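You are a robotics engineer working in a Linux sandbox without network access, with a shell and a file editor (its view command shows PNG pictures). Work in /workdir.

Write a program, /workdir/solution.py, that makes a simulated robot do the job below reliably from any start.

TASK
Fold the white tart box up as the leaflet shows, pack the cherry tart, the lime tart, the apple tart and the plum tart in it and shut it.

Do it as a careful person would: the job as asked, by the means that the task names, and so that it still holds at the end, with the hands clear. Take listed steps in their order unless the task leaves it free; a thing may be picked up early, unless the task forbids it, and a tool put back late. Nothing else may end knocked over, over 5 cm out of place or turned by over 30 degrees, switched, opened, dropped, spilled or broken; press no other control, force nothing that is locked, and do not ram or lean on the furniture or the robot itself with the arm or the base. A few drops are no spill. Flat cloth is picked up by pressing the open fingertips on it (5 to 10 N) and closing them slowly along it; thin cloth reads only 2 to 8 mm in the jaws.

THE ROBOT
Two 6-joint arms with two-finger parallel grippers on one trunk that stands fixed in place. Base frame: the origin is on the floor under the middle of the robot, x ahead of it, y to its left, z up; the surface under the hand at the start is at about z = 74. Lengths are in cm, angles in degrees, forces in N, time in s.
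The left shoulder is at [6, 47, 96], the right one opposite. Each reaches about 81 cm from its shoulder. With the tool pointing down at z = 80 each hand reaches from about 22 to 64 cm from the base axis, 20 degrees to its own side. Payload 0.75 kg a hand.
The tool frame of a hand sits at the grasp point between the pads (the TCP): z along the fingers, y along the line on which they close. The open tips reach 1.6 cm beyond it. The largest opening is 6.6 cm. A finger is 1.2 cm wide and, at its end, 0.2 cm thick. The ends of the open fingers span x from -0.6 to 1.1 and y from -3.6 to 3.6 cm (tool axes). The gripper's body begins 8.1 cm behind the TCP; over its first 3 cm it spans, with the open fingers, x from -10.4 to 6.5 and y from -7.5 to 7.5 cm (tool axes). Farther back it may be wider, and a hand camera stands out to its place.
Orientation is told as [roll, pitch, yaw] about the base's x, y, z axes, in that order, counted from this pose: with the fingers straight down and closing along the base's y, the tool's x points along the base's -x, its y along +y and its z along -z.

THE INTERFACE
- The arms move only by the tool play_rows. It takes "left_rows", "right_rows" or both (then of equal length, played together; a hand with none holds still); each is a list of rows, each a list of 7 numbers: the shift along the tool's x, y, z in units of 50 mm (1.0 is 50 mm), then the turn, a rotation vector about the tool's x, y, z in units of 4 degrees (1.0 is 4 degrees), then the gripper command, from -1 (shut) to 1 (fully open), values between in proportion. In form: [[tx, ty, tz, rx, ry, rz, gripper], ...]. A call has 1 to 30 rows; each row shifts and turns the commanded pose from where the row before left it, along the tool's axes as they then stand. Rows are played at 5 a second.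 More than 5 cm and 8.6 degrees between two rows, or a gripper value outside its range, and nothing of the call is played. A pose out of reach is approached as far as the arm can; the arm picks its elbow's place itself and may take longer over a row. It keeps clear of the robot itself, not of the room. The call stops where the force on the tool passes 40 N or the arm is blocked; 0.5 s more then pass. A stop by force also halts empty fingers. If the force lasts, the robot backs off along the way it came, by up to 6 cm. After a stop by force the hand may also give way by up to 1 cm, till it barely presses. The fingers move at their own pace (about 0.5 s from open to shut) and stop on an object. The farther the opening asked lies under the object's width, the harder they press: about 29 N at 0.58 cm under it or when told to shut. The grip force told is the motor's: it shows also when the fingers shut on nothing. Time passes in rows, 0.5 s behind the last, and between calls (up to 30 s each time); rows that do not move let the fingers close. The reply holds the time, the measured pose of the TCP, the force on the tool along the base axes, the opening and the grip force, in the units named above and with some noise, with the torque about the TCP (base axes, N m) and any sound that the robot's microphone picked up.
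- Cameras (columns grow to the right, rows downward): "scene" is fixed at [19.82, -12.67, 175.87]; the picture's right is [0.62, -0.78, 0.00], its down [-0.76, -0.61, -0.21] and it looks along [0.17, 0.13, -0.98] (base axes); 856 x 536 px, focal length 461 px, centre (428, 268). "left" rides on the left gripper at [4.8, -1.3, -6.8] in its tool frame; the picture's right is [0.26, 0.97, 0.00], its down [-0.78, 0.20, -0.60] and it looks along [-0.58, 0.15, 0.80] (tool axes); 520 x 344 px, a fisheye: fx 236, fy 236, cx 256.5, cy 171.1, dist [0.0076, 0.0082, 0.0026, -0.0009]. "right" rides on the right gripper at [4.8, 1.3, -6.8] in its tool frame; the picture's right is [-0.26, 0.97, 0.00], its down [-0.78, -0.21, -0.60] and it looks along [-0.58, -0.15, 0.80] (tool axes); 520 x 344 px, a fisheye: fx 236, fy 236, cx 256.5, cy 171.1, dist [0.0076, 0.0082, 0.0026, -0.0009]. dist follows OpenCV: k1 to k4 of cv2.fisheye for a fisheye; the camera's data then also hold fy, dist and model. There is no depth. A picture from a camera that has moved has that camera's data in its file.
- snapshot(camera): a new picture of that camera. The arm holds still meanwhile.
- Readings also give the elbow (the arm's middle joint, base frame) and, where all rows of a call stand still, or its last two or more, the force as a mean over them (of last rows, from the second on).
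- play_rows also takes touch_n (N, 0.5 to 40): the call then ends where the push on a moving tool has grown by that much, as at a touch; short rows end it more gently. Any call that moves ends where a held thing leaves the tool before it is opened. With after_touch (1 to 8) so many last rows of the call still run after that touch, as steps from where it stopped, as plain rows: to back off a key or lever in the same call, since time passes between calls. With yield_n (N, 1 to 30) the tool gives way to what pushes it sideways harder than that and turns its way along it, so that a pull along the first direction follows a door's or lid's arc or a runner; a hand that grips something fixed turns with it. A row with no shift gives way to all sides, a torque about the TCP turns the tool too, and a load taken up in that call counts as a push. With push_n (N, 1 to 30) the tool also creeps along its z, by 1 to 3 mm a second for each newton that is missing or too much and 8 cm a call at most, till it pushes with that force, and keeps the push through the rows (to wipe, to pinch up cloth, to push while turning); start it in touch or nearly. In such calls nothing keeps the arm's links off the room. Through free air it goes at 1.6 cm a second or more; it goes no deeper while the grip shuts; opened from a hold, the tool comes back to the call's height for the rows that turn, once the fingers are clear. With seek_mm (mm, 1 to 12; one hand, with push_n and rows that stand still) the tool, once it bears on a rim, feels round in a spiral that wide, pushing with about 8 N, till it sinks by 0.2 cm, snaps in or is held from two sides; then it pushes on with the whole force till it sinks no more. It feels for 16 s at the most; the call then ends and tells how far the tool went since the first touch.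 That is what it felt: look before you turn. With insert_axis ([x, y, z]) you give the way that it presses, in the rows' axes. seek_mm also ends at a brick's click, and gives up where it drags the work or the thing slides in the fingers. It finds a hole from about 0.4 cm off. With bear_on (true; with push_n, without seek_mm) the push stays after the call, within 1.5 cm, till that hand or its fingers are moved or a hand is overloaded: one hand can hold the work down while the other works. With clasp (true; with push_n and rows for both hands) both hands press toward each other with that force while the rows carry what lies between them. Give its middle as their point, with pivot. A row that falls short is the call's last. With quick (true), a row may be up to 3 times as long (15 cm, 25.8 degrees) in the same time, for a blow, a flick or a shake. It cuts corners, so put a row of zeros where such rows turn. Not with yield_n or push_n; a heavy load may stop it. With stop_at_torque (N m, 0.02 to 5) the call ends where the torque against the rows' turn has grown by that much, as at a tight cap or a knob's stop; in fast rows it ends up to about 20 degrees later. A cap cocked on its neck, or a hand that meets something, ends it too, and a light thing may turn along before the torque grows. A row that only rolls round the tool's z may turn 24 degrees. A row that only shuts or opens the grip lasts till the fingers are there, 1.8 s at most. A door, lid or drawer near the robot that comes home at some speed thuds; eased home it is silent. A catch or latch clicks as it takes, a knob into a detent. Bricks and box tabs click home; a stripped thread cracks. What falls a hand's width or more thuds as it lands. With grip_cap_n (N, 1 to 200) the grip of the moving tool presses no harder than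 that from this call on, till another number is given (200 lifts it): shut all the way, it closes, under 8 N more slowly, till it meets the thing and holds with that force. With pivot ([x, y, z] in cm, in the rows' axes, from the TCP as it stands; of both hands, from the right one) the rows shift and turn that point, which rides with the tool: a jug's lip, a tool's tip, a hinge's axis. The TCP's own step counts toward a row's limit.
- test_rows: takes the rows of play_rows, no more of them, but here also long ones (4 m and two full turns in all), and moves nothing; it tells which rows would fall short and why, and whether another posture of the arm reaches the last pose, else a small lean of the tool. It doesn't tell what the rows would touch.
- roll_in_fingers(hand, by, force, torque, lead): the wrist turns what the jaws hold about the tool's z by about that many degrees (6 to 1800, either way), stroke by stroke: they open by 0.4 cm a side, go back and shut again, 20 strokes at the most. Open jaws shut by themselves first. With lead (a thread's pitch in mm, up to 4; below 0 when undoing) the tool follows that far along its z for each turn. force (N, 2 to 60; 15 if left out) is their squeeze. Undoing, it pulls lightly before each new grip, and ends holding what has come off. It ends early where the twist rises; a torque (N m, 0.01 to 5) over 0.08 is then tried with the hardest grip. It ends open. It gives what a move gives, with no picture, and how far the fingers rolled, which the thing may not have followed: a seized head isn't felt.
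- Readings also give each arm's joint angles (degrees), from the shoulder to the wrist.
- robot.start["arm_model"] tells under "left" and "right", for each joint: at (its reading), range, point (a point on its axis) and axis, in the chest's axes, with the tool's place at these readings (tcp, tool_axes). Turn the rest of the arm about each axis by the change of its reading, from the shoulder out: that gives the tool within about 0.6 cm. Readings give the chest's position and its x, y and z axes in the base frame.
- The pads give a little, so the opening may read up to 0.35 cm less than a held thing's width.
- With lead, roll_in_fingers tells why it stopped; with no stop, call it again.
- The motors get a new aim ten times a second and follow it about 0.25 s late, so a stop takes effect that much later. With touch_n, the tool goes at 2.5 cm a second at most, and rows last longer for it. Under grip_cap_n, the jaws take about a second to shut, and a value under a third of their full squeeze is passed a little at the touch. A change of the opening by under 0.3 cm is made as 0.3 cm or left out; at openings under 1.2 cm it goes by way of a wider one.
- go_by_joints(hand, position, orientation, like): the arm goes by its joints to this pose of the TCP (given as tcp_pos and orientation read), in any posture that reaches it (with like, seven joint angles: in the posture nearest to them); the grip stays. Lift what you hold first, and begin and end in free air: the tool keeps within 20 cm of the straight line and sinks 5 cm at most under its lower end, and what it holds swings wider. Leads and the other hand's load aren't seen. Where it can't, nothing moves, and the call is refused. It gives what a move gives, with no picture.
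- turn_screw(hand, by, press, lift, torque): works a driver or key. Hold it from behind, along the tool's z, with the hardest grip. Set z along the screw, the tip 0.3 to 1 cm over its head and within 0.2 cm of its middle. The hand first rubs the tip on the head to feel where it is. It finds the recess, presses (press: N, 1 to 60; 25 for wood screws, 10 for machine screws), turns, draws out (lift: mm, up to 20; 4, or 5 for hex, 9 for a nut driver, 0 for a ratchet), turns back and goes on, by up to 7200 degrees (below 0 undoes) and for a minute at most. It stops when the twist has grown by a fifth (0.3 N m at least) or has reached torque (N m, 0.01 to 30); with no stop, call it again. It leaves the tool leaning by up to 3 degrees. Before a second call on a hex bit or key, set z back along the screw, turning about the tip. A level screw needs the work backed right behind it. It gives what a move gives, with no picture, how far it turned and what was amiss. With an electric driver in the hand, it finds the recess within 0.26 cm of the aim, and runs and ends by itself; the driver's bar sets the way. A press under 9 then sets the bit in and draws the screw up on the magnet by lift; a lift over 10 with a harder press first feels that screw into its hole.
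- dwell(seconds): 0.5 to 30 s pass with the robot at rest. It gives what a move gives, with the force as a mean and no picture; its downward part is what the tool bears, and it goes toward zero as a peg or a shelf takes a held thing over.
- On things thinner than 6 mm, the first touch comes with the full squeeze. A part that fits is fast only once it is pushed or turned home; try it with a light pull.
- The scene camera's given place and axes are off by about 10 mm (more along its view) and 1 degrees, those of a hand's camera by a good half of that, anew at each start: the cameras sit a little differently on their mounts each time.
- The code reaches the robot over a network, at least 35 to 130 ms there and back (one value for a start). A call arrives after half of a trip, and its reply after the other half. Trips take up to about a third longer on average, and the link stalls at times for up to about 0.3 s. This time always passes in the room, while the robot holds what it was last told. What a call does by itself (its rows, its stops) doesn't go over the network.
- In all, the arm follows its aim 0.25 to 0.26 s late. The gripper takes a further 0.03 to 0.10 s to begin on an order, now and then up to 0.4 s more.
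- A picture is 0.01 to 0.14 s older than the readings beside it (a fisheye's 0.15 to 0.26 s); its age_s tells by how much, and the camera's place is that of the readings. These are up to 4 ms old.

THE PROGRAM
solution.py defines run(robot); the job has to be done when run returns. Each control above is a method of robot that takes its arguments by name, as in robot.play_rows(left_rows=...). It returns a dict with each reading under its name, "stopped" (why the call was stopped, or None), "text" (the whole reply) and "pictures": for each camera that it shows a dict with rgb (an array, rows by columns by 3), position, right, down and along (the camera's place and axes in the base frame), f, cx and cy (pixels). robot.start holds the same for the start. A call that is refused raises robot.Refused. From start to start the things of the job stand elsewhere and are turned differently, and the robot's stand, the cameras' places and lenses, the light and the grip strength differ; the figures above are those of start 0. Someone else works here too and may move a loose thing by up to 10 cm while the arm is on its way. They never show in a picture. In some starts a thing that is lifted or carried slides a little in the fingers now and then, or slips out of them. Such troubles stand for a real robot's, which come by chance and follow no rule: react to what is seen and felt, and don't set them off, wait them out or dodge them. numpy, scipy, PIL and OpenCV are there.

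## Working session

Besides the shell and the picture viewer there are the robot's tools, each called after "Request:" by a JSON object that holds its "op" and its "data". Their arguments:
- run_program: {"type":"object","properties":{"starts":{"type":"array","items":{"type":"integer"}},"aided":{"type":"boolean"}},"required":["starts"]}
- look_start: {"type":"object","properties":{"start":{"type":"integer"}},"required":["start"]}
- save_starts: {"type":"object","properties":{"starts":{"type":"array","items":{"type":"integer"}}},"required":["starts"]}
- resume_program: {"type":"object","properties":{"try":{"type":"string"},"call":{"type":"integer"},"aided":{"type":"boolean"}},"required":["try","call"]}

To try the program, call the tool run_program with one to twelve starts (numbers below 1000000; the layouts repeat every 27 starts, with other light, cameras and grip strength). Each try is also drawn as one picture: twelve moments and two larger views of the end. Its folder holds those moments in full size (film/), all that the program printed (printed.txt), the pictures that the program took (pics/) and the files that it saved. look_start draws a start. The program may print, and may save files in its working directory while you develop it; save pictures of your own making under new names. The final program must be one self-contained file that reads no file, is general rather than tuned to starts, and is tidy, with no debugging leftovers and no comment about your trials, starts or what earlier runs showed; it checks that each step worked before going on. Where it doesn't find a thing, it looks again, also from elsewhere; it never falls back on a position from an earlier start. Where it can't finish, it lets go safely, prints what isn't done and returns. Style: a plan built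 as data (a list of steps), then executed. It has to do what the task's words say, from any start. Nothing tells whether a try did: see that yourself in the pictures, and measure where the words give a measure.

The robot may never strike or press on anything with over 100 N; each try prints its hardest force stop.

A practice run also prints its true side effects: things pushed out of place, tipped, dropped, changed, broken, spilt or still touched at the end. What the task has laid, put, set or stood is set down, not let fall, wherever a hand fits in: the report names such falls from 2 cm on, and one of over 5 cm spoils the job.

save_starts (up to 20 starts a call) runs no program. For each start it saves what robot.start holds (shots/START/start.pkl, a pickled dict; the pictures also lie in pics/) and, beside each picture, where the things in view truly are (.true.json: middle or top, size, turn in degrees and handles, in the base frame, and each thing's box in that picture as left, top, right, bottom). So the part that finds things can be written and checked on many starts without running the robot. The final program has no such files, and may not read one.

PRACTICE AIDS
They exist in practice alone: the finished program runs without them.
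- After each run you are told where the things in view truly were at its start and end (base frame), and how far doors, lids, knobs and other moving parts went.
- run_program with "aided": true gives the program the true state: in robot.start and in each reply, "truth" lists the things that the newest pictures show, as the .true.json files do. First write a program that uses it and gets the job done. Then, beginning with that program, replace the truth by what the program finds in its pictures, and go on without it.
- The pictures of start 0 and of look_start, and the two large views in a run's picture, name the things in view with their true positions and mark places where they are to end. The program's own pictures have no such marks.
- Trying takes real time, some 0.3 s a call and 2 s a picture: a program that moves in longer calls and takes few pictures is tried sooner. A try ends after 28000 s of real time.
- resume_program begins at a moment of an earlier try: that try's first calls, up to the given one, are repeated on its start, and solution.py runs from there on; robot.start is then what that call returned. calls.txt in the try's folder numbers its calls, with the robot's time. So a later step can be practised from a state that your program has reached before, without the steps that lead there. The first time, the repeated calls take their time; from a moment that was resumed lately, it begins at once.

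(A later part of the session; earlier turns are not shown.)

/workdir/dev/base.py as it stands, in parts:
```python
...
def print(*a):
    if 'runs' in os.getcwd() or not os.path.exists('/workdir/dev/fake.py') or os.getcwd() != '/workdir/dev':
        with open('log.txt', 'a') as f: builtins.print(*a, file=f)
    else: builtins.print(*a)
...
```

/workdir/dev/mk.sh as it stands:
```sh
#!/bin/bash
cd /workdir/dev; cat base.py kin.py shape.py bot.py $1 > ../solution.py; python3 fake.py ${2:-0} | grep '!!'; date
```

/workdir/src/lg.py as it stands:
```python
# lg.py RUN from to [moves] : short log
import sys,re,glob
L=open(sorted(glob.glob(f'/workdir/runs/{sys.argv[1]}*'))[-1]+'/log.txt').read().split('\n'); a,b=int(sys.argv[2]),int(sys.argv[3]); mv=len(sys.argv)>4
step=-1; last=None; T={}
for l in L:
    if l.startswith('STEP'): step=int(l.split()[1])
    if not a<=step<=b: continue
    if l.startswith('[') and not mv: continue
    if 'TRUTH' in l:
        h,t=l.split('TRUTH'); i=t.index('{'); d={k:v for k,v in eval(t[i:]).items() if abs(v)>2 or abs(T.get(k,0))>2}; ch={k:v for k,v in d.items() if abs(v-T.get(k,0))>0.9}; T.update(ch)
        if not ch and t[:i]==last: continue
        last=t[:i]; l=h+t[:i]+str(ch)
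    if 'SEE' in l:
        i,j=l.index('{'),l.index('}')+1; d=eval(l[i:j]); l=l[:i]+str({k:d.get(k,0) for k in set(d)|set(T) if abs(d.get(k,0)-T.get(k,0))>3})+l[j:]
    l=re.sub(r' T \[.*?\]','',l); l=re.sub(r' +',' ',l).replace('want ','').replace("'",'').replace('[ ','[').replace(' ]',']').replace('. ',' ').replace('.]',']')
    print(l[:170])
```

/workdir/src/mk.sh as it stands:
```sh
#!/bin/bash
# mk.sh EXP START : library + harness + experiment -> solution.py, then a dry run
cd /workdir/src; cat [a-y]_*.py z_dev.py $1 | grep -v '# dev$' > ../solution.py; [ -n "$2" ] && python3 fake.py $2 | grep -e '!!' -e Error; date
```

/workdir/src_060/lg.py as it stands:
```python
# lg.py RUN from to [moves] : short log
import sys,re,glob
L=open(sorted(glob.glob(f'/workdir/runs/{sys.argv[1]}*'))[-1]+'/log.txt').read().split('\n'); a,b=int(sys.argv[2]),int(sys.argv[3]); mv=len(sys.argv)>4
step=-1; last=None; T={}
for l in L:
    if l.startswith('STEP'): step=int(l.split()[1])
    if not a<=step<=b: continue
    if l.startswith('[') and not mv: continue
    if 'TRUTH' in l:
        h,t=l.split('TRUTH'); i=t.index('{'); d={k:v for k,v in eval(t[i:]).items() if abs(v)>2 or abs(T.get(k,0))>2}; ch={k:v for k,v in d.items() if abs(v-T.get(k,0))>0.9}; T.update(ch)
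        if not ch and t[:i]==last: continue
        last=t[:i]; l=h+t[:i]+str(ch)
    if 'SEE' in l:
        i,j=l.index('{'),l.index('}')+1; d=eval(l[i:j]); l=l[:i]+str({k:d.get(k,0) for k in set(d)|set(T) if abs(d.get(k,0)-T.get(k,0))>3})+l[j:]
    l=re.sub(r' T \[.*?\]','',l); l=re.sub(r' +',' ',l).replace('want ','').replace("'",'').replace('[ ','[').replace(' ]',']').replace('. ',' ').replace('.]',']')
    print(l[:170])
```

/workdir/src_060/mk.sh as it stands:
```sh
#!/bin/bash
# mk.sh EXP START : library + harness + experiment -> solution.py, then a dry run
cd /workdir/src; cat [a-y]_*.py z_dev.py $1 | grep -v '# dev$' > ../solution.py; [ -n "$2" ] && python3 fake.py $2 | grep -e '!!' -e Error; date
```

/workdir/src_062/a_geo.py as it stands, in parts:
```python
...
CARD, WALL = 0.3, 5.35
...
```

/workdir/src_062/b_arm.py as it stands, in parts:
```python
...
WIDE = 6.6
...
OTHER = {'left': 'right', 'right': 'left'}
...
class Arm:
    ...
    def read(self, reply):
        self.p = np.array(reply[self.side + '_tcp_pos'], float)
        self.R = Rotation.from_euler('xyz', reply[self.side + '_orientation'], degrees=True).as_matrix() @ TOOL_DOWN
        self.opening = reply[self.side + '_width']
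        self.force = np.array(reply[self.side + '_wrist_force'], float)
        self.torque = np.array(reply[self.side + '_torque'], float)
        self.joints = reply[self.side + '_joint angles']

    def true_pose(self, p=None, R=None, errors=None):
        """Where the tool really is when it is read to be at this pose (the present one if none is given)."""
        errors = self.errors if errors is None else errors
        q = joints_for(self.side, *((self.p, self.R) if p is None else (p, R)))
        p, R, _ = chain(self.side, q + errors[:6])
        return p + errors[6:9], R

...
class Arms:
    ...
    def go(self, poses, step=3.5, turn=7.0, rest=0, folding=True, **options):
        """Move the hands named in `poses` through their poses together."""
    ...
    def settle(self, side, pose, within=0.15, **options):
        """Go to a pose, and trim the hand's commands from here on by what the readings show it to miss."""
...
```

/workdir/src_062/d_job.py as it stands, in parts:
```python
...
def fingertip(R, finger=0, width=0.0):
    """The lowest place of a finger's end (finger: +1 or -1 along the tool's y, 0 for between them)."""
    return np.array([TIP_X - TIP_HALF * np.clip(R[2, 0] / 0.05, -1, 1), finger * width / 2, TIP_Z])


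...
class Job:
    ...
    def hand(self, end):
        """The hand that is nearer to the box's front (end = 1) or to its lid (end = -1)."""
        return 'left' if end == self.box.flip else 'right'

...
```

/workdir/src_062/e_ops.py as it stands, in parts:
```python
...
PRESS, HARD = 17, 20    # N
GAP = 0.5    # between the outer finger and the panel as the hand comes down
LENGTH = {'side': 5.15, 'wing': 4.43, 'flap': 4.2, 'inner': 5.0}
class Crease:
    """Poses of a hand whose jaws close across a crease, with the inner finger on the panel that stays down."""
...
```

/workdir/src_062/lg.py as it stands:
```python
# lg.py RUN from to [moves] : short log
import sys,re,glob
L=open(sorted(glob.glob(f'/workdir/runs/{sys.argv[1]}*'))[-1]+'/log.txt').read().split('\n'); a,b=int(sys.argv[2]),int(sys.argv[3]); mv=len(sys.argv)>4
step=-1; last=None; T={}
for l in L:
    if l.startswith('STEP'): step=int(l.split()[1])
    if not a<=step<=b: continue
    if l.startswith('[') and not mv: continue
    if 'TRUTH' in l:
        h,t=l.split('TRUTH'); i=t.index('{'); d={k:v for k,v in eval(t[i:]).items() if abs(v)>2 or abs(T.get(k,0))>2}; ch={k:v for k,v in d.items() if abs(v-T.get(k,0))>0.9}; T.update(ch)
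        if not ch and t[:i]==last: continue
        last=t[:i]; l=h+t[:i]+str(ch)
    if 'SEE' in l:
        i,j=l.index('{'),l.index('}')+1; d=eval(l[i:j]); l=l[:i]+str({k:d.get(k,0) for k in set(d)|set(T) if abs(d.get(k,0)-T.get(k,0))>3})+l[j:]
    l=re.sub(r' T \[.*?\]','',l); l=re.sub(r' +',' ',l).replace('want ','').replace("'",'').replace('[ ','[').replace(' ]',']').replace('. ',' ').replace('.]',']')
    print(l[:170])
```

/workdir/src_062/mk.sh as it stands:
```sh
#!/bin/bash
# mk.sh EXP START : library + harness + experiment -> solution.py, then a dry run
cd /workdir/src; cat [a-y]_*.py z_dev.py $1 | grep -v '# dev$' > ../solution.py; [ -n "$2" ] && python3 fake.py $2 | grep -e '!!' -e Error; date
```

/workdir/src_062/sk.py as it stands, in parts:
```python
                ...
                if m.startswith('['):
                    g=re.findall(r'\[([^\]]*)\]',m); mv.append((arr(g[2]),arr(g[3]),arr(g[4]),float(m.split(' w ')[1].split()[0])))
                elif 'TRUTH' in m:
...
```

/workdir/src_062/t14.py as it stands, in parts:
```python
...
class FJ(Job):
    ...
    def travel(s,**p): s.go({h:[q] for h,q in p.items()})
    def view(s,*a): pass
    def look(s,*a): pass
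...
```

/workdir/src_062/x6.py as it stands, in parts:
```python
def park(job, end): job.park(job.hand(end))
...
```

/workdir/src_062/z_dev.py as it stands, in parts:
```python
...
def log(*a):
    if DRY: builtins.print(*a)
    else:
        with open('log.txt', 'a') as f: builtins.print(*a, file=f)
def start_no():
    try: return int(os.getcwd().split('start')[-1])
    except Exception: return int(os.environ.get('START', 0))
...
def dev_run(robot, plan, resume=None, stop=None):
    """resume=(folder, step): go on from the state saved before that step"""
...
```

```bash
cd /workdir/src; python3 lg.py 062_start2 16 17 | grep -v -e '^ \[' | cut -c1-200 | head -70
```

```text
STEP 16 after call 416 t=655 crease_panel [wing+, 86, 160, -1, -21, 2]
 SEE [40.13 2.5 0.71] {inner: 90.0, front ear-: 90.0, rim: 90.2, front: 86.8, front ear+: 90.0} 0.84
 stroke 1 0 44 0 1.8
 LEVEL -1.8 -0.13
 SEE [40.19 2.51 0.67] {inner: 90.0, front ear-: 90.0, rim: 90.2, front: 87.5, front ear+: 90.0} 0.84
 stroke 1 0 44 0 1.8
 LEVEL -0.2 0.75
 SEE [40.17 2.51 0.56] {inner: 90.0, front ear-: 90.0, rim: 90.2, front: 87.7, front ear+: 90.0} 0.86
 stroke 1 0 44 0 1.8
 LEVEL -1.8 -0.14
 SEE [40.23 2.53 0.74] {inner: 90.0, front ear-: 90.0, rim: 90.3, front: 87.9, front ear+: 90.0} 0.84
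 stroke 1 0 44 0 1.8
 !! [stopped in row 8 (right hand): the force on the tool passed its limit at 40 N (the readings are from after the stop); the commanded pose is now the measured one]
 RETRY stopped in row 8 (right hand): the force on the tool passed its limit at 40 N (the readings are from after the stop); the commanded pose is now the measured one
 SEE [40.18 2.51 0.06] {inner: 90.0, rim: 90.3, front: 88.1, front ear+: 90.0} 0.85
 stroke 1 0 44 0 1.8
 LEVEL -0.2 0.62
 SEE [40.36 2.59 -0.17] {inner: 90.0, rim: 90.3, front: 88.0, front ear+: 90.0} 0.85
 stroke 1 0 44 0 1.8
 LEVEL -1.8 -0.17
 SEE [40.39 2.58 -0.11] {inner: 90.0, rim: 90.3, front: 87.7, front ear+: 90.0} 0.86
 stroke 1 0 44 0 1.8
 LEVEL -1.8 -0.18
 SEE [40.42 2.58 0.04] {inner: 90.0, rim: 90.3, front: 87.7, front ear+: 90.0} 0.88
 stroke 1 0 44 0 1.8
 LEVEL -1.8 -0.18
 SEE [40.44 2.56 0.15] {inner: 90.0, rim: 90.4, front: 87.7, front ear+: 90.0} 0.86
 stroke 1 0 44 0 1.8
 LEVEL -1.8 -0.12
 SEE [40.52 2.58 0.34] {inner: 90.0, rim: 90.4, front: 87.6, front ear+: 90.0} 0.87
 stroke 1 0 44 0 1.8
 LEVEL -1.8 -0.15
 SEE [40.55 2.6 0.4] {inner: 90.0, rim: 90.4, front: 87.6, front ear+: 90.0} 0.87
 stroke 1 0 44 0 1.8
 LEVEL -1.8 -0.11
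 SEE [40.61 2.59 0.54] {inner: 90.0, rim: 90.4, front: 87.7, front ear+: 90.0} 0.88
 stroke 1 0 44 0 1.8
 LEVEL -1.8 -0.12
 SEE [40.66 2.58 0.67] {inner: 90.0, rim: 90.4, front: 87.6, front ear+: 90.0} 0.86
 stroke 1 0 44 0 1.8
 LEVEL -0.2 0.69
 SEE [40.71 2.58 0.77] {inner: 90.0, rim: 90.5, front: 87.7, front ear+: 90.0} 0.88
 stroke 1 0 44 0 1.8
 LEVEL -1.8 -0.19
 SEE [40.8 2.63 0.95] {flap: 55.5, rim: 90.5, front: 87.8, inner: 90.0, front ear+: 90.0} 0.88
 stroke 1 0 44 0 1.8
 LEVEL -1.8 -0.09
 SEE [40.73 2.7 -0.53] {flap: 55.7, rim: 90.5, front: 87.8, inner: 90.0, front ear+: 90.0} 0.82
 stroke 1 0 44 0 1.8
 SEE [40.63 2.68 -0.6] {flap: 55.8, rim: 90.5, front: 88.1, inner: 90.0} 0.8
STEP 17 after call 609 t=923 crease_panel [wing-, 86, 160, -1, -21, 2]
 SEE [44.98 2.25 -0.46] {flap: 56.2, rim: 90.6, inner: 90.0} 0.92
 SEE [44.97 2.23 -0.52] {rim: 90.5, inner: 90.0} 0.96
 stroke -1 0 40 0 1.5
 LEVEL -2.8 0.25
 SEE [45.13 2.47 -0.19] {rim: 90.5, inner: 90.0} 0.95
 stroke -1 0 36 0 1.5
 SEE [45.44 2.7 0.32] {rim: 90.5, inner: 90.0} 0.96
 stroke -1 0 32 0 1.5
 SEE [45.86 3.08 1] {rim: 90.5, inner: 90.0} 0.94
 stroke -1 0 32 0 1.4
 SEE [46.25 3.28 1.51] {rim: 90.5, inner: 90.0} 0.94
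```

```bash
cd /workdir/src; cat lg.py; python3 lg.py 062_start2 16 17 1 | grep -v -e TRUTH -e SEE | cut -c1-170 | sed -n 1,75p
```

```text
# lg.py RUN from to [moves] : short log
import sys,re,glob
L=open(sorted(glob.glob(f'/workdir/runs/{sys.argv[1]}*'))[-1]+'/log.txt').read().split('\n'); a,b=int(sys.argv[2]),int(sys.argv[3]); mv=len(sys.argv)>4
step=-1; last=None; T={}
for l in L:
    if l.startswith('STEP'): step=int(l.split()[1])
    if not a<=step<=b: continue
    if l.startswith('[') and not mv: continue
    if 'TRUTH' in l:
        h,t=l.split('TRUTH'); i=t.index('{'); d={k:v for k,v in eval(t[i:]).items() if abs(v)>2 or abs(T.get(k,0))>2}; ch={k:v for k,v in d.items() if abs(v-T.get(k,0))>0.9}; T.update(ch)
        if not ch and t[:i]==last: continue
        last=t[:i]; l=h+t[:i]+str(ch)
    if 'SEE' in l:
        i,j=l.index('{'),l.index('}')+1; d=eval(l[i:j]); l=l[:i]+str({k:d.get(k,0) for k in set(d)|set(T) if abs(d.get(k,0)-T.get(k,0))>3})+l[j:]
    l=re.sub(r' T \[.*?\]','',l); l=re.sub(r' +',' ',l).replace('want ','').replace("'",'').replace('[ ','[').replace(' ]',']').replace('. ',' ').replace('.]',']')
    print(l[:170])
STEP 16 after call 416 t=655 crease_panel [wing+, 86, 160, -1, -21, 2]
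[417] t=659 r [12.95 -20.55 12.1] off [-0.12 0.47 0.15] r [-0 -0.1 0.7] F [-9 -4 0] w 6.6 gf 0.1
 [418] right ([40.4, 2.7, 74.1], 1.0, 0) {rim: 78.7, flap: 52.4, side+: 88.6, back ear+: 92.4, back ear-: 93.8}
[419] t=661 r [1.95 -20.55 12.1] off [0.02 0.28 -0.29] r [-0.3 0.3 0.5] F [6 4 -2] w 6.6 gf 0.1
 [420] right ([40.4, 2.7, 74.1], 1.0, 0) {side-: 88.6}
 stroke 1 0 44 0 1.8
[422] t=664 r [6.77 -21 0.27] off [-0.34 -0.05 -0.14] r [-0.5 0.4 0.7] F [-3 -1 22] w 6.6 gf 0.1
[423] t=665 r [6.77 -21 0.27] off [-0.25 -0.06 -0.12] r [-0.8 0.6 0.7] F [-12 -7 22] w 6.47 gf 0.1
[424] t=666 r [6.77 -21 0.28] off [-0.19 -0.07 -0.13] r [-0.6 0.2 0.8] F [2 1 16] w 6.6 gf 0.0
 LEVEL -1.8 -0.13
[425] t=670 r [5.98 -21 0.3] off [-0.72 0.2 -0.31] r [0.5 1.5 -0.7] F [-0 -1 23] w 4.49 gf 0.1
 [426] left ([40.5, 2.7, 74.2], 1.0, 0) {}
[427] t=672 r [5.98 -21 8] off [-0.01 0.17 -0.09] r [-0.3 -0.4 0.6] F [-6 -5 0] w 6.6 gf 0.1
[428] t=674 r [12.95 -20.55 12.1] off [-0.01 0.21 0.06] r [-0 -0.2 0.5] F [-9 -5 1] w 6.6 gf 0.1
 [429] right ([40.5, 2.7, 74.1], 1.0, 0) {}
[430] t=676 r [1.95 -20.55 12.1] off [-0.14 0.14 -0.23] r [-0.3 -0 0.7] F [6 4 -1] w 6.6 gf 0.1
 stroke 1 0 44 0 1.8
[433] t=679 r [6.77 -21 0.27] off [-0.42 -0.01 0.11] r [-0.7 0.2 0.9] F [-9 -4 25] w 6.47 gf 0.1
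[434] t=680 r [6.77 -21 0.27] off [-0.39 -0 0.12] r [-0.9 0.3 0.9] F [-12 -6 24] w 6.44 gf 0.0
[435] t=682 r [6.77 -21 0.28] off [-0.41 0 0.07] r [-0.7 -0 0.9] F [-2 -0 17] w 6.5 gf 0.0
[436] t=683 r [6.77 -21 0.28] off [-0.41 0.03 0.05] r [-0.9 0.1 0.7] F [-2 1 17] w 6.5 gf 0.0
[437] t=684 r [6.77 -21 0.29] off [-0.41 0.03 0.01] r [-1 0.2 0.7] F [-1 0 16] w 6.53 gf 0.1
[438] t=686 r [6.77 -21 0.29] off [-0.4 0.03 -0.03] r [-0.8 0.3 0.7] F [-1 -1 18] w 6.5 gf 0.0
[439] t=687 r [6.77 -21 0.3] off [-0.4 0.03 -0.06] r [-0.9 0.3 0.7] F [0 0 16] w 6.5 gf 0.0
 LEVEL -0.2 0.75
[440] t=691 r [5.97 -21 0.3] off [-0.35 0.29 -0.24] r [1 0.9 -0.6] F [6 3 18] w 4.75 gf 0.1
 [441] left ([40.5, 2.7, 74.2], 1.0, 0) {}
[442] t=693 r [5.97 -21 8] off [-0.04 0.2 -0.06] r [-0.4 -0.3 0.7] F [-5 -3 1] w 6.6 gf 0.0
[443] t=695 r [12.95 -20.55 12.1] off [-0.02 0.2 0.02] r [-0.3 -0.1 0.3] F [-9 -4 -0] w 6.6 gf 0.1
 [444] right ([40.5, 2.7, 74.1], 1.0, 0) {}
[445] t=696 r [1.95 -20.55 12.1] off [-0.18 0.31 -0.23] r [-0.4 0.3 0.4] F [6 4 -1] w 6.6 gf 0.1
 stroke 1 0 44 0 1.8
[448] t=699 r [6.77 -21 0.27] off [-0.35 -0.06 -0.13] r [-0.4 0.4 0.8] F [-2 -1 23] w 6.6 gf 0.1
[449] t=701 r [6.77 -21 0.27] off [-0.33 -0.05 -0.12] r [-0.6 0.4 0.8] F [-10 -5 22] w 6.6 gf 0.0
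[450] t=702 r [6.77 -21 0.28] off [-0.34 -0.06 -0.12] r [-0.5 0.3 0.8] F [2 2 15] w 6.6 gf 0.0
 LEVEL -1.8 -0.14
[451] t=705 r [5.98 -21 0.3] off [-0.66 0.2 -0.22] r [0.9 1.4 -0.6] F [0 -0 23] w 4.82 gf 0.0
 [452] left ([40.5, 2.7, 74.2], 1.0, 0) {}
[453] t=708 r [5.98 -21 8] off [-0.05 0.21 -0.08] r [-0.2 -0.5 0.7] F [-6 -4 0] w 6.6 gf 0.2
[454] t=710 r [12.95 -20.55 12.1] off [-0.09 0.22 0.03] r [-0.2 0.2 0.5] F [-9 -5 0] w 6.6 gf 0.1
 [455] right ([40.5, 2.7, 74.1], 1.0, 0) {}
[456] t=711 r [1.95 -20.55 12.1] off [-0.14 0.4 -0.27] r [-0.3 0.4 0.4] F [6 5 -3] w 6.6 gf 0.0
 stroke 1 0 44 0 1.8
 !! [stopped in row 8 (right hand): the force on the tool passed its limit at 40 N (the readings are from after the stop); the commanded pose is now the measured one]
[459] t=715 r [6.77 -21 0.27] off [-0.38 -0.07 -0.08] r [-0.7 0.5 0.7] F [1 1 4] w 6.6 gf 0.0
 RETRY stopped in row 8 (right hand): the force on the tool passed its limit at 40 N (the readings are from after the stop); the commanded pose is now the measured one
[460] t=717 l [-12.96 29.05 25.78] off [0.01 0.09 0.07] r [0.2 -0.1 0.3] F [-1 1 -4] w 6.6 gf 0.1
[462] t=722 r [9.13 -20.52 13] off [-0.12 -0.14 -0.36] r [-0.3 0.4 0] F [1 1 -3] w 6.6 gf 0.1
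[464] t=724 l [-12.87 28.64 21.6] off [0.08 0.04 -0.01] r [0.1 -0.3 0] F [0 0 2] w 6.6 gf 0.1
[465] t=725 r [12.95 -20.55 12.1] off [0.17 -0.15 0.13] r [0.1 0.1 -0.1] F [-9 -6 0] w 6.6 gf 0.0
 [466] right ([40.5, 2.7, 74.1], 0.0, 0) {}
[467] t=727 r [1.95 -20.55 12.1] off [0.13 -0.04 -0.21] r [0 0.1 0.1] F [6 4 -1] w 6.6 gf 0.1
 [468] right ([40.5, 2.7, 74.1], 0.0, 0) {front ear-: 89.9}
 stroke 1 0 44 0 1.8
[470] t=730 r [6.77 -21 0.27] off [-0.28 -0.27 0.07] r [-0.3 0.3 0] F [-8 -4 24] w 6.47 gf 0.0
[471] t=731 r [6.77 -21 0.27] off [-0.14 -0.2 0.13] r [-0.7 0.5 0.1] F [-13 -7 24] w 6.47 gf 0.1
[472] t=733 r [6.77 -21 0.28] off [-0.14 -0.23 0.05] r [-0.4 -0.1 0.4] F [-0 1 15] w 6.53 gf 0.1
[473] t=734 r [6.77 -21 0.28] off [-0.15 -0.2 -0.01] r [-0.6 0 0.2] F [1 0 15] w 6.53 gf 0.1
[474] t=736 r [6.77 -21 0.29] off [-0.15 -0.2 -0.04] r [-0.8 0.1 0.2] F [1 0 15] w 6.53 gf 0.1
[475] t=737 r [6.77 -21 0.29] off [-0.15 -0.2 -0.08] r [-0.5 0.1 0.2] F [1 1 15] w 6.53 gf 0.0
[476] t=738 r [6.77 -21 0.3] off [-0.16 -0.2 -0.1] r [-0.6 0.3 0.2] F [1 0 14] w 6.53 gf 0.0
 LEVEL -0.2 0.62
[477] t=742 r [5.98 -21 0.3] off [-0.54 0.05 -0.32] r [0.8 1.4 -1.2] F [1 0 20] w 4.49 gf 0.1
 [478] left ([40.6, 2.8, 74.2], 0.0, 0) {}
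[479] t=744 r [5.98 -21 8] off [0.13 0.03 0.01] r [0.2 -0.4 0] F [-5 -4 1] w 6.57 gf 0.0
[480] t=746 r [12.95 -20.55 12.1] off [0.19 -0.09 0.17] r [0.2 -0.3 -0.3] F [-9 -5 0] w 6.57 gf 0.0
 [481] right ([40.6, 2.8, 74.1], 0.0, 0) {}
[482] t=748 r [1.95 -20.55 12.1] off [-0.08 0.2 -0.17] r [0.1 0.2 -0.2] F [5 5 -2] w 6.57 gf 0.1
 stroke 1 0 44 0 1.8
[485] t=751 r [6.77 -21 0.27] off [-0.34 -0.22 -0.12] r [-0.4 0.6 0.2] F [-7 -4 24] w 6.5 gf 0.0
[486] t=752 r [6.77 -21 0.27] off [-0.26 -0.22 -0.12] r [-0.7 0.6 0.3] F [-5 -4 23] w 6.4 gf 0.0
[487] t=754 r [6.77 -21 0.28] off [-0.19 -0.23 -0.13] r [-0.3 0.2 0.2] F [4 2 14] w 6.6 gf 0.4
 LEVEL -1.8 -0.17
[488] t=757 r [5.98 -21 0.3] off [-0.53 0.03 -0.25] r [0.7 1 -1.2] F [1 -1 23] w 4.69 gf 0.1
 [489] left ([40.7, 2.8, 74.2], 0.0, 0) {}
```

```bash
cd /workdir/src; for s in 1 2 4 6 8 12 14 17; do echo "== $s"; grep -e '^STEP' -e LEVEL ../runs/062_start$s/log.txt | awk '/^STEP/{if ($0 ~ /crease/) printf "\n %s ", $8} /LEVEL/{printf "(%s %s)", $2,$3}'; echo; done
```

```text
== 1

 ['side-', (-3.3 0.02)(-3.3 -0.1)
 ['inner', (-2.3 -0.07)
 ['side+', (-1.8 -0.14)(-1.8 -0.1)
 ['flap', (-2.8 0.05)
 ['wing+', (-1.8 -0.09)(-0.2 0.59)
 ['wing-', (-2.8 0.03)
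== 2

 ['side-', (-2.8 -0.05)
 ['inner', (-2.8 -0.01)
 ['side+', (-1.8 -0.18)(-1.8 -0.14)
 ['flap', (-2.9 -0.04)
 ['wing+', (-1.8 -0.13)(-0.2 0.75)(-1.8 -0.14)(-0.2 0.62)(-1.8 -0.17)(-1.8 -0.18)(-1.8 -0.18)(-1.8 -0.12)(-1.8 -0.15)(-1.8 -0.11)(-1.8 -0.12)(-0.2 0.69)(-1.8 -0.19)(-1.8 -0.09)
 ['wing-', (-2.8 0.25)
== 4

 ['side-', (-2.3 -0.02)
 ['inner', (-3.2 0.3)
 ['side+', (-1.8 -0.2)
 ['flap', (-2.3 -0.02)
 ['wing+', (-1.8 -0.17)(-0.2 0.4)(-1.8 0.11)
 ['wing-', (-2.4 -0.01)
== 6

 ['side-', (-2.8 -0.04)
 ['inner', (-2.3 -0.04)
 ['side+', (-1.8 -0.16)(-2.7 0.33)
 ['flap', (-2.8 -0.03)
 ['wing+', (-1.8 -0.21)(-1.4 0.02)
 ['wing-', (-2.9 0.07)
== 8

 ['side-', (-2.8 0.2)
 ['inner', (-2.3 0.01)
 ['side+', (-2.2 0.25)(-2.3 -0.15)(-1.8 -0.26)(-3.3 -0.06)(-1.8 -0.27)
 ['flap', (-3.2 0.27)
 ['wing+', (-1.8 -0.34)(-1.8 -0.31)
 ['wing-', (-2.8 0.03)
== 12

 ['side-', (-2.3 -0.02)
 ['inner', (-2.7 0.25)
 ['side+', (-1.8 0.1)(-1.8 -0.1)
 ['flap', (-2.4 -0.03)
 ['wing+', (-0.2 0.66)(-1.8 -0.2)
 ['wing-', (-2.3 0.23)
== 14

 ['side-', (-2.8 0.06)
 ['inner', (-2.8 -0.04)
 ['side+', (-1.8 -0.23)(-1.8 -0.19)
== 17

 ['side-', (-2.8 -0.08)
 ['inner', (-2.8 -0.13)
 ['side+', (-1.8 -0.19)(-2.8 -0.2)
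 ['flap', (-2.8 0.14)
 ['wing+', (-1.8 -0.24)(-1.8 -0.15)(-1.8 -0.16)(-1.8 -0.18)(-0.2 0.57)
 ['wing-', (-2.7 0.33)
```

```bash
cd /workdir/src; cat t38.py; cat > t43.py <<'E'
import sys,re,glob
from util import *
for run in sorted(glob.glob(f'/workdir/runs/{sys.argv[1]}*')):
    L=open(run+'/log.txt').read().split('\n'); name=None
    for i,l in enumerate(L):
        if l.startswith('STEP') and 'crease' in l: name=l.split("'")[1]
        if 'LEVEL' in l and name in sys.argv[2:]:
            def p(l):
                g=[np.array(x.split(),float) for x in re.findall(r'\[([^\]]*)\]',l)[1:]]
                return g,float(l.split(' w ')[1].split()[0]),float(l.split('gf')[1])
            j=i
            while 'stroke' not in L[j]: j-=1
            (g0,w0,f0),(g1,w1,f1),(g2,w2,f2)=p(L[j+1]),p(L[i-1]),p(L[i+1])
            k=i
            while k<len(L) and 'SEE' not in L[k]: k+=1
            if k==len(L): continue
            d=eval(L[k][L[k].index('{'):L[k].index('}')+1]).get(name,0)
            print(run[-2:],name,' '.join(L[j].split()[1:4]),'| land',g0[1][[0,2]],'ry',g0[2][1],'| seat',l.split()[1:],g1[1][[0,2]],'ry',g1[2][1],'F',g1[3][[0,2]].astype(int),'| end',g2[1][[0,2]],g2[2][1],w2,f2,'OK' if d>5 else '--',d)
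E
python3 t43.py 062 wing+ side+ wing- | tr -d "'" | sed 's/  */ /g'
```

```text
import sys,re,glob
# first strokes: one line each
for run in sorted(glob.glob('/workdir/runs/%s_start*'%sys.argv[1]), key=lambda s:int(s.split('start')[-1])):
    L=open(run+'/log.txt').read().split('\n')
    name=None; last={}; out=[]
    for i,l in enumerate(L):
        m=re.match(r"STEP \d+ .*crease_panel \['([^']*)'",l)
        if m: name=m[1]
        if 'SEE' in l: last=eval(l[l.index('{'):l.index('}')+1])
        if l.startswith('   stroke') and last.get(name,0)<8:
            mv=[];peak=None;edge=None
            for k in L[i+1:i+30]:
                if 'SEE' in k:
                    peak=eval(k[k.index('{'):k.index('}')+1]).get(name,0); break
                if 'EDGE' in k: edge=k.split()[-1]
                m=re.search(r"off \[(.*?)\] r \[(.*?)\] F \[(.*?)\] T .* w (\S+) gf (\S+)",k)
                if m and len(mv)<3-(sys.argv[1]=='060'): mv.append(m)
            out.append((name,'|'.join(l.split()[1:4]),edge,*[(m[1].split(),m[2].split(),float(m[4]),float(m[5])) for m in mv],peak))
    print(run.split('/')[-1], ' '.join(f"{o[0]}:{o[-1] and round(o[-1])}" for o in out))
    if len(sys.argv)>2:
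        for o in out:
            if re.match(sys.argv[2],o[0]): print('   ',str(o).replace("'",'').replace(',',''))
t1 side+ -1 9 44 | land [-0.19 0.15] ry 0.1 | seat [-1.8, -0.14] [-0.13 0.13] ry -0.0 F [ 4 16] | end [-0.42 -0.03] 1.3 4.86 0.1 -- 2.0
t1 side+ -1 9 44 | land [-0.24 0.15] ry 0.2 | seat [-1.8, -0.1] [-0.11 0.11] ry 0.1 F [ 0 18] | end [-0.14 -0.04] 0.9 4.86 0.0 OK 19.4
t1 wing+ 1 0 44 | land [-0.4 0.04] ry 0.7 | seat [-1.8, -0.09] [-0.26 0.04] ry 0.5 F [ 2 16] | end [-0.61 -0.21] 1.1 4.39 0.0 -- 0
t1 wing+ 1 0 44 | land [-0.43 0.23] ry 0.4 | seat [-0.2, 0.59] [-0.28 0.06] ry 0.3 F [ 3 16] | end [-0.31 -0.17] 1.1 4.5 0.1 OK 13.2
t1 wing- -1 0 40 | land [-0.31 0.03] ry 0.5 | seat [-2.8, 0.03] [-0.3 0.05] ry 0.6 F [-4 16] | end [-0.26 -0.05] -0.1 4.91 6.9 OK 25.1
12 side+ -1 9 44 | land [-0.05 -0.05] ry 0.4 | seat [-1.8, 0.1] [-0.04 -0.04] ry 0.5 F [-1 18] | end [-0.22 -0.13] 1.4 4.93 0.0 OK 6.6
12 side+ -1 9 44 | land [ 0.01 -0.05] ry 0.3 | seat [-1.8, -0.1] [ 0.07 -0.04] ry 0.2 F [ 1 17] | end [0.33 0.02] 0.7 5.14 5.6 OK 25.4
12 wing+ 1 0 44 | land [-0.3 0.39] ry 0.3 | seat [-0.2, 0.66] [-0.23 0.19] ry 0.3 F [ 1 16] | end [-0.35 0.07] 1.0 4.83 0.0 -- 2.1
12 wing+ 1 0 44 | land [-0.4 0.19] ry 0.4 | seat [-1.8, -0.2] [-0.23 0.16] ry 0.2 F [ 2 16] | end [0.08 0.16] 0.2 4.87 7.2 OK 32.1
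12 wing- -1 0 36 | land [-0.13 0.14] ry -0.1 | seat [-2.3, 0.23] [-0.15 0.14] ry -0.0 F [-3 23] | end [0.02 0.11] -1.0 5.11 5.7 OK 20.3
14 side+ -1 0 44 | land [-0.39 -0.14] ry 0.6 | seat [-1.8, -0.23] [-0.25 -0.13] ry 0.5 F [ 1 16] | end [-0.51 -0.19] 1.6 4.95 0.1 OK 5.4
14 side+ -1 0 44 | land [-0.2 -0.16] ry 0.5 | seat [-1.8, -0.19] [ 0.01 -0.14] ry 0.4 F [ 4 16] | end [-0.03 -0.11] 1.2 5.15 3.7 OK 23.1
17 side+ -1 0 44 | land [-0.24 -0.05] ry 0.7 | seat [-1.8, -0.19] [-0.16 -0.06] ry 0.5 F [ 4 15] | end [-0.28 -0.15] 1.7 4.96 0.0 -- 1.6
17 side+ -1 0 44 | land [ 0.21 -0.04] ry -0.0 | seat [-2.8, -0.2] [ 0.22 -0.03] ry -0.3 F [ 7 14] | end [-0.05 -0.03] 1.5 5.14 1.5 OK 19.0
17 wing+ 1 0 44 | land [-0.34 0.11] ry 0.5 | seat [-1.8, -0.24] [-0.18 0.12] ry 0.5 F [ 2 16] | end [-0.42 -0.14] 1.3 4.44 0.0 -- 0
17 wing+ 1 0 44 | land [-0.3 0.11] ry 0.7 | seat [-1.8, -0.15] [-0.17 0.09] ry 0.6 F [ 1 16] | end [-0.44 -0.11] 1.3 4.54 0.0 -- 0
17 wing+ 1 0 44 | land [-0.02 0.1 ] ry 0.4 | seat [-1.8, -0.16] [0.04 0.11] ry 0.4 F [ 3 16] | end [-0.19 -0.04] 1.3 4.72 0.0 -- 0
17 wing+ 1 0 44 | land [-0.25 0.09] ry 0.6 | seat [-1.8, -0.18] [-0.07 0.11] ry 0.5 F [ 3 16] | end [-0.35 -0.12] 1.3 4.46 0.1 -- 0
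17 wing+ 1 0 44 | land [-0.19 0.3 ] ry 0.4 | seat [-0.2, 0.57] [0. 0.14] ry 0.4 F [ 2 17] | end [-0.12 -0.16] 1.3 4.4 0.1 OK 15.1
17 wing- -1 0 36 | land [0.21 0.11] ry 0.3 | seat [-2.7, 0.33] [0.2 0.13] ry 0.5 F [ 2 20] | end [0.16 0.17] -0.3 5.32 9.7 OK 23.4
t2 side+ -1 0 44 | land [ 0.08 -0.02] ry 0.2 | seat [-1.8, -0.18] [0.11 0. ] ry 0.1 F [ 3 16] | end [-0.23 -0.07] 1.4 5.08 0.1 -- 2.4
t2 side+ -1 0 44 | land [-0.07 -0.01] ry 0.3 | seat [-1.8, -0.14] [0.04 0. ] ry 0.2 F [ 0 16] | end [ 0.14 -0. ] 1.4 5.18 3.4 OK 21.2
t2 wing+ 1 0 44 | land [-0.34 -0.14] ry 0.4 | seat [-1.8, -0.13] [-0.19 -0.13] ry 0.2 F [ 2 16] | end [-0.72 -0.31] 1.5 4.49 0.1 -- -1.5
t2 wing+ 1 0 44 | land [-0.42 0.11] ry 0.2 | seat [-0.2, 0.75] [-0.4 -0.06] ry 0.3 F [ 0 16] | end [-0.35 -0.24] 0.9 4.75 0.1 -- -1.2
t2 wing+ 1 0 44 | land [-0.35 -0.13] ry 0.4 | seat [-1.8, -0.14] [-0.34 -0.12] ry 0.3 F [ 2 15] | end [-0.66 -0.22] 1.4 4.82 0.0 -- -1.4
t2 wing+ 1 0 44 | land [-0.28 0.07] ry 0.3 | seat [-0.2, 0.62] [-0.16 -0.1 ] ry 0.3 F [ 1 14] | end [-0.54 -0.32] 1.4 4.49 0.1 -- -1.2
t2 wing+ 1 0 44 | land [-0.34 -0.12] ry 0.6 | seat [-1.8, -0.17] [-0.19 -0.13] ry 0.2 F [ 4 14] | end [-0.53 -0.25] 1.0 4.69 0.1 -- -1.3
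t2 wing+ 1 0 44 | land [-0.25 -0.14] ry 0.5 | seat [-1.8, -0.18] [-0.16 -0.1 ] ry 0.2 F [ 5 13] | end [-0.51 -0.26] 1.3 4.65 0.1 -- -1.1
t2 wing+ 1 0 44 | land [-0.3 -0.13] ry 0.5 | seat [-1.8, -0.18] [-0.13 -0.12] ry 0.0 F [ 4 14] | end [-0.62 -0.32] 1.4 4.49 0.0 -- -1.1
t2 wing+ 1 0 44 | land [-0.28 -0.13] ry 0.6 | seat [-1.8, -0.12] [-0.21 -0.1 ] ry 0.5 F [ 2 15] | end [-0.52 -0.23] 1.4 4.79 0.0 -- -1.0
t2 wing+ 1 0 44 | land [-0.33 -0.13] ry 0.5 | seat [-1.8, -0.15] [-0.2 -0.12] ry 0.3 F [ 4 15] | end [-0.55 -0.25] 1.0 4.65 0.0 -- -1.1
t2 wing+ 1 0 44 | land [-0.29 -0.13] ry 0.4 | seat [-1.8, -0.11] [-0.21 -0.13] ry 0.2 F [ 3 15] | end [-0.55 -0.25] 1.2 4.72 0.2 -- -1.1
t2 wing+ 1 0 44 | land [-0.33 -0.11] ry 0.5 | seat [-1.8, -0.12] [-0.21 -0.11] ry 0.3 F [ 3 13] | end [-0.56 -0.23] 0.9 4.72 0.0 -- -1.0
t2 wing+ 1 0 44 | land [-0.35 0.06] ry 0.2 | seat [-0.2, 0.69] [-0.32 -0.07] ry 0.4 F [ 0 16] | end [-0.51 -0.24] 1.1 4.72 0.1 -- 0
t2 wing+ 1 0 44 | land [-0.27 -0.11] ry 0.4 | seat [-1.8, -0.19] [-0.24 -0.1 ] ry 0.1 F [ 4 15] | end [-0.7 -0.34] 1.2 4.46 0.1 OK 6.5
t2 wing+ 1 0 44 | land [-0.25 -0.13] ry 0.3 | seat [-1.8, -0.09] [-0.19 -0.11] ry 0.4 F [ 3 15] | end [-0.09 -0.13] 0.3 4.69 7.3 OK 34.5
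t2 wing- -1 0 40 | land [-0.27 -0.05] ry 0.5 | seat [-2.8, 0.25] [-0.31 -0.02] ry 0.6 F [-4 14] | end [-0.16 -0.22] -0.5 4.88 4.2 OK 23.9
t4 side+ -1 9 44 | land [-0.08 0.03] ry 0.1 | seat [-1.8, -0.2] [0.03 0.05] ry -0.0 F [ 4 16] | end [-0.15 -0.05] 1.3 5.0 0.2 OK 11.8
t4 wing+ 1 0 44 | land [-0.4 0.12] ry 0.5 | seat [-1.8, -0.17] [-0.22 0.14] ry 0.3 F [ 2 20] | end [-0.46 -0.06] 0.7 4.55 0.0 -- 0
t4 wing+ 1 0 44 | land [-0.49 0.3 ] ry -0.0 | seat [-0.2, 0.4] [-0.32 0.15] ry -0.1 F [ 0 19] | end [-0.31 -0.13] 0.7 4.34 0.0 -- 0
t4 wing+ 1 0 44 | land [-0.3 0.11] ry 0.4 | seat [-1.8, 0.11] [-0.29 0.14] ry 0.5 F [ 0 20] | end [0.16 0.16] 0.3 5.0 7.9 OK 30.3
t4 wing- -1 0 40 | land [-0.37 0.06] ry 0.1 | seat [-2.4, -0.01] [-0.34 0.08] ry 0.1 F [-6 27] | end [-0.12 0.03] -0.5 4.93 9.6 OK 24.4
t6 side+ -1 9 44 | land [-0.24 -0.05] ry 0.6 | seat [-1.8, -0.16] [-0.13 -0.08] ry 0.1 F [ 3 17] | end [-0.26 -0.03] 1.5 5.18 0.1 -- 2.3Traceback (most recent call last):
  File "/workdir/src/t43.py", line 13, in <module>
    (g0,w0,f0),(g1,w1,f1),(g2,w2,f2)=p(L[j+1]),p(L[i-1]),p(L[i+1])
                                                         ~^^^^^^^^
  File "/workdir/src/t43.py", line 10, in p
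    return g,float(l.split(' w ')[1].split()[0]),float(l.split('gf')[1])
                   ~~~~~~~~~~~~~~^^^
IndexError: list index out of range
```

```bash
cd /workdir/src; cat rs.sh; cat x11.py; cat x10.py; cat a_geo.py | sed -n 1,200p
```

```text
#!/bin/bash
# rs.sh FOLDER STEP [EXP] : build a solution that resumes there
cd /workdir/src; sed "s/^RESUME = None/RESUME = ('$1', $2)/" ${3:-x3.py} > /tmp/x.py; ./mk.sh /tmp/x.py; grep "^STEP $2 " ../runs/$1/log.txt
SQUEEZE = (7, 10)[start_no() % 2]
PLAN = [(find_box,), (scout,), (make_room,), (crease_panel, 'side-', 10, 147, 1, 6, 3.5), (crease_panel, 'inner', 10, 90, 1, 0, 3), (crease_panel, 'side+', 25, 147, 1, 5.6, 3.5),
        (crease_panel, 'flap', 10, 100, -1, 0, 2), (crease_panel, 'wing+', 10, 160, -1, -21, 2), (crease_panel, 'wing-', 10, 160, -1, -21, 2)]
def run(robot): dev_run(robot, PLAN)
def wait(job):
    for k in range(2): job.robot.dwell(seconds=10); job.view('scene')
PLAN = [(park, 1)] * 12 + [(peek,), (crease_panel, 'flap', 48, 100, -1, 0), (crease_panel, 'wing+', 88, 160, -1, -21), (crease_panel, 'wing-', 88, 160, -1, -21), (peek,), (shut_lid,), (wait,)]
_attempt = attempt
def attempt(job, step, *a): (step(job, *a) if step in (roll_front, shut_lid) else _attempt(job, step, *a))
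def run(robot): dev_run(robot, PLAN, resume=('055_start19', 15))
import re
from contextlib import suppress
from functools import cached_property

import cv2
import numpy as np
from scipy.linalg import block_diag
from scipy.spatial.transform import Rotation

TABLE = 74.0
CARD, WALL = 0.3, 5.35
X, Y, Z = np.eye(3)
TOOL_DOWN = np.diag([-1.0, 1.0, -1.0])


# ---------------------------------------------------------------- geometry

def unit(v):
    return np.asarray(v, float) / np.linalg.norm(v)


def sin(deg):
    return np.sin(np.radians(deg))


def cos(deg):
    return np.cos(np.radians(deg))


def expm(v):
    return Rotation.from_rotvec(v).as_matrix()


def logm(R):
    return Rotation.from_matrix(R).as_rotvec()


def rot(axis, deg):
    x, y, z = unit(axis)
    K = np.array([[0, -z, y], [z, 0, -x], [-y, x, 0]])
    return np.eye(3) + sin(deg) * K + (1 - cos(deg)) * K @ K


def heading(deg):
    return np.array([cos(deg), sin(deg), 0.0])


def tool(along, closing):
    """Axes of a tool whose fingers point `along` and close as nearly as can be along `closing`."""
    z = unit(along)
    y = unit(closing - z * np.dot(closing, z))
    return np.c_[np.cross(y, z), y, z]


class Camera:
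    """A picture with the place and the lens it was taken with."""

    def __init__(self, picture):
        self.rgb = picture['rgb']
        self.at = np.array(picture['position'], float)
        axes = np.c_[picture['right'], picture['down'], picture['along']]
        self.R = Rotation.from_matrix(axes).as_matrix()
        self.f = np.array([picture['f'], picture.get('fy') or picture['f']], float)
        self.centre = np.array([picture['cx'], picture['cy']], float)
        self.fisheye = picture.get('model') == 'fisheye'
        self.dist = picture.get('dist')

    def stretch(self, angle):
        return 1 + sum(k * angle ** (2 * i + 2) for i, k in enumerate(self.dist))

    def project(self, points):
        q = (np.asarray(points, float) - self.at) @ self.R
        if not self.fisheye:
            return self.centre + self.f * q[..., :2] / np.maximum(q[..., 2:], 1e-3)
        r = np.linalg.norm(q[..., :2], axis=-1, keepdims=True) + 1e-9
        angle = np.arctan2(r, q[..., 2:])
        return self.centre + self.f * q[..., :2] / r * angle * self.stretch(angle)

    def rays(self, pixels):
        q = (np.asarray(pixels, float) - self.centre) / self.f
        r = np.linalg.norm(q, axis=-1, keepdims=True) + 1e-9
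        angle = r if self.fisheye else np.arctan(r)
        for _ in range(4 if self.fisheye else 0):
            angle = r / self.stretch(angle)
        return np.concatenate([q / r * np.sin(angle), np.cos(angle)], -1) @ self.R.T

    def on_level(self, pixels, z):
        d = self.rays(pixels)
        return self.at + d * (z - self.at[2]) / np.minimum(d[..., 2:], -1e-3)


def sample(image, pixels):
    """The image at these (rows, columns, 2) pixel places; zero outside it."""
    pixels = np.asarray(pixels, np.float32)
    return cv2.remap(image, pixels[..., 0], pixels[..., 1], cv2.INTER_LINEAR)


# ---------------------------------------------------------------- the box

def both_sides(half):
    return half + [(-u, v) for u, v in half[::-1]]


def blank_panels():
    """name: (parent, point on the crease, way from the crease to the free edge, convex outline).

    Places are (u, v) on the flat blank, from the middle of the floor; v runs toward the front wall.
    """
    panels = {
        'floor': (None, None, None, both_sides([(8.15, -8.15), (8.15, 8.15)])),
        'front': ('floor', (0, 8.15), (0, 1), both_sides([(8.15, 8.15), (8.15, 13.3)])),
        'rim': ('front', (0, 13.3), (0, 1), both_sides([(7.9, 13.3), (7.9, 13.9)])),
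        'inner': ('rim', (0, 13.9), (0, 1), both_sides([(7.9, 13.9), (7.6, 18.88)])),
        'back': ('floor', (0, -8.15), (0, -1), both_sides([(8.15, -13.25), (8.15, -8.15)])),
        'lid': ('back', (0, -13.25), (0, -1), both_sides([(7.65, -28.5), (7.65, -13.25)])),
        'flap': ('lid', (0, -28.5), (0, -1), both_sides([(6.05, -32.7), (7.3, -28.5)])),
    }
    side = [(8.15, -7.8), (13.3, -7.8), (13.3, 7.8), (8.15, 7.8)]
    ear = [(8.45, 7.8), (13.13, 7.8), (13.13, 11.7), (12.15, 13.72), (8.45, 13.72)]
    wing = [(7.65, -13.6), (9.3, -14.6), (10.75, -16.2), (12.08, -18.7), (12.08, -26.1), (7.65, -27.9)]
    tab = [(2.86, 18.8), (6.1, 18.8), (6.1, 19.2), (2.86, 19.2)]
    for s, sign in (('+', 1), ('-', -1)):
        panels['side' + s] = ('floor', (8.15 * sign, 0), (sign, 0), [(u * sign, v) for u, v in side])
        panels['wing' + s] = ('lid', (7.65 * sign, -21), (sign, 0), [(u * sign, v) for u, v in wing])
        panels['tab' + s] = ('inner', (4.5 * sign, 18.8), (0, 1), [(u * sign, v) for u, v in tab])
        for end, way in (('front', 1), ('back', -1)):
            outline = [(u * sign, v * way) for u, v in ear]
            panels[f'{end} ear{s}'] = ('side' + s, (10.8 * sign, 7.8 * way), (0, way), outline)
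    return panels


PANELS = blank_panels()
CREASES = list(PANELS)[1:]


def carried_by(name):
    """The creases between the floor and this panel."""
    return [] if name == 'floor' else carried_by(PANELS[name][0]) + [name]


class Slab:
    """A panel of the flat blank: the planes that bound it, and points round its outline."""

    def __init__(self, name):
        outline = np.c_[PANELS[name][3], np.zeros(len(PANELS[name][3]))]
        creases = [PANELS[other][1:3] for other in CREASES if name in (other, PANELS[other][0])]
        normals, limits, white, points, outward, cut = [Z, -Z], [CARD, 0.0], [True, True], [], [], []
        for a, b in zip(outline, np.roll(outline, -1, axis=0)):
            normal = unit(np.cross(b - a, Z))
            normal *= np.sign(normal @ (a - outline.mean(axis=0)))
            normals.append(normal)
            limits.append(normal @ a)
            white.append(any(abs(((a + b)[:2] / 2 - at) @ way) < 0.01 for at, way in creases))
            count = max(int(np.linalg.norm(b - a) / 0.5), 1)
            points += [a + (b - a) * (i + 0.5) / count for i in range(count)]
            outward += [normal] * count
            cut += [not white[-1]] * count
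        self.normals, self.limits, self.white = np.array(normals), np.array(limits), np.array(white)
        self.points, self.outward, self.cut = np.array(points), np.array(outward), np.array(cut)


SLABS = {name: Slab(name) for name in PANELS}


class Box:
    """Where the box lies, and how far each crease is folded (degrees).

    The blank is the same on both sides, so u is always counted away from the robot.
    """

    def __init__(self, x, y, yaw, fold=None):
        self.x, self.y, self.yaw = x, y, yaw
        self.fold = {name: 0.0 for name in CREASES} | (fold or {})

    def but(self, fold):
        return Box(self.x, self.y, self.yaw, self.fold | fold)

    def toward(self, goal, share):
        """The box on its way to where another lies."""
        return Box(self.x + share * (goal.x - self.x), self.y + share * (goal.y - self.y),
                   self.yaw + share * (goal.yaw - self.yaw), self.fold)

    def near(self, goal, slack):
        return np.hypot(self.x - goal.x, self.y - goal.y) < slack and abs(self.yaw - goal.yaw) < 3 * slack

    @property
    def flip(self):
        """1 where the front wall is toward the robot's left, -1 where it is toward its right."""
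        return 1 if cos(self.yaw) > 0 else -1

    @property
    def R(self):
        return rot(Z, self.yaw) * [self.flip, 1, 1]

    def bearing(self, angle):
        """The heading in the room of a way that is turned by this angle from u toward v."""
        return self.yaw + (angle if self.flip > 0 else 180 - angle)

    def point(self, u, v, z=0.0):
        return np.array([self.x, self.y, TABLE]) + self.R @ [u, v, z]
```

```bash
cd /workdir/src; cat > x12.py <<'E'
def probe(job, name, end, station, finger, lean=0):
    side, length = job.hand(end), LENGTH[name.strip('+-')]
    arm = job.arms[side]
    job.park(OTHER[side])
    crease, views = Crease(job.box, name, station, finger), []
    for pose in (crease.pose(inside, 10.5, 0, WIDE) for inside in (-2, 9)):
        job.travel(**{side: pose}); views.append(job.view(side))
    job.look(views + [job.view(OTHER[side])])
    crease = Crease(job.box, name, station, finger, lean)
    inside = WIDE - GAP - length
    def state(tag):
        p, R = arm.true_pose()
        a, b = (p + R @ fingertip(crease.level, f * finger, arm.opening) - crease.origin for f in (1, -1))
        log('   P', tag, 'in', np.array([a @ crease.out, a[2]]).round(3).tolist(), 'out', np.array([b @ crease.out, b[2]]).round(3).tolist(),
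            'tilt', round(np.degrees(np.arcsin((b - a)[2] / arm.opening)), 2), 'F', round(arm.force @ crease.out), round(arm.force[2]), 'T', round(100 * arm.torque @ crease.axis), 'w', arm.opening, job.robot.last[side + '_finger_force'])
    def hover():
        job.arms.go({side: [crease.pose(inside, 2, 0, WIDE)]})
        job.arms.settle(side, crease.pose(inside, CARD + 0.5, 0, WIDE, rows=2), within=0.1)
        state('hover')
    job.arms.go({side: [crease.pose(inside, 4, -2, WIDE)]})
    hover()
    job.arms.go({side: [crease.pose(inside, CARD, 0.5, WIDE, PRESS, share=0.12, rows=3)]}, rest=2); state('land')
    for level in (0, -1, -1.5, -2, -2.5, -3, -3.5, -4, -5, -4, -3.5, -3, -2.5, -2, -1.5, -1, 0):
        job.arms.go({side: [crease.pose(inside, CARD, level, WIDE, PRESS, share=0.12, rows=2)]}, rest=2); state(level)
    for level in (-2, -2.7, -3.4, -4.1, -2, -2.7, -3.4, -4.1):
        hover()
        job.arms.go({side: [crease.pose(inside, CARD, 0, WIDE, PRESS, share=0.12, rows=3), crease.pose(inside, CARD, level, WIDE, PRESS, share=0.12, rows=3)]}, rest=2); state(f'BITE {level}')
        w = inside + length
        job.arms.go({side: [crease.pose(inside, CARD, level, w, PRESS, command=w - 0.8, share=0.12, rows=5)]}, rest=1, grip_cap_n=12); state('closed')
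        job.view(side)
        job.arms.go({side: [crease.pose(inside, CARD, 7, w, PRESS, 2, command=w - 0.8, rows=2)]}, rest=2); state('lifted')
        job.arms.go({side: [crease.pose(inside, CARD, 7, WIDE, 5, rows=3)]})
    job.arms.go({side: [crease.pose(inside, 8, 0, WIDE)]})
S = start_no()
STEP = {2: 16, 17: 16, 8: 5}.get(S, 16)
PLAN = [(park, 1)] * STEP + [(probe, 'wing+', -1, -21, 1) if STEP == 16 else (probe, 'side+', 1, 6.3, -1)]
def run(robot): dev_run(robot, PLAN, resume=(f'062_start{S}', STEP))
E
./mk.sh x12.py; grep -h -e "^STEP 16 " ../runs/062_start{2,17}/log.txt; grep -h "^STEP 5 " ../runs/062_start8/log.txt
```

```text
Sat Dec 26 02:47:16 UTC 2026
STEP 16 after call 416 t=655 crease_panel ['wing+', 86, 160, -1, -21, 2]
STEP 16 after call 418 t=638 crease_panel ['wing+', 86, 160, -1, -21, 2]
STEP 5 after call 131 t=183 crease_panel ['side+', 80, 147, 1, 6.3, 3.5]
```

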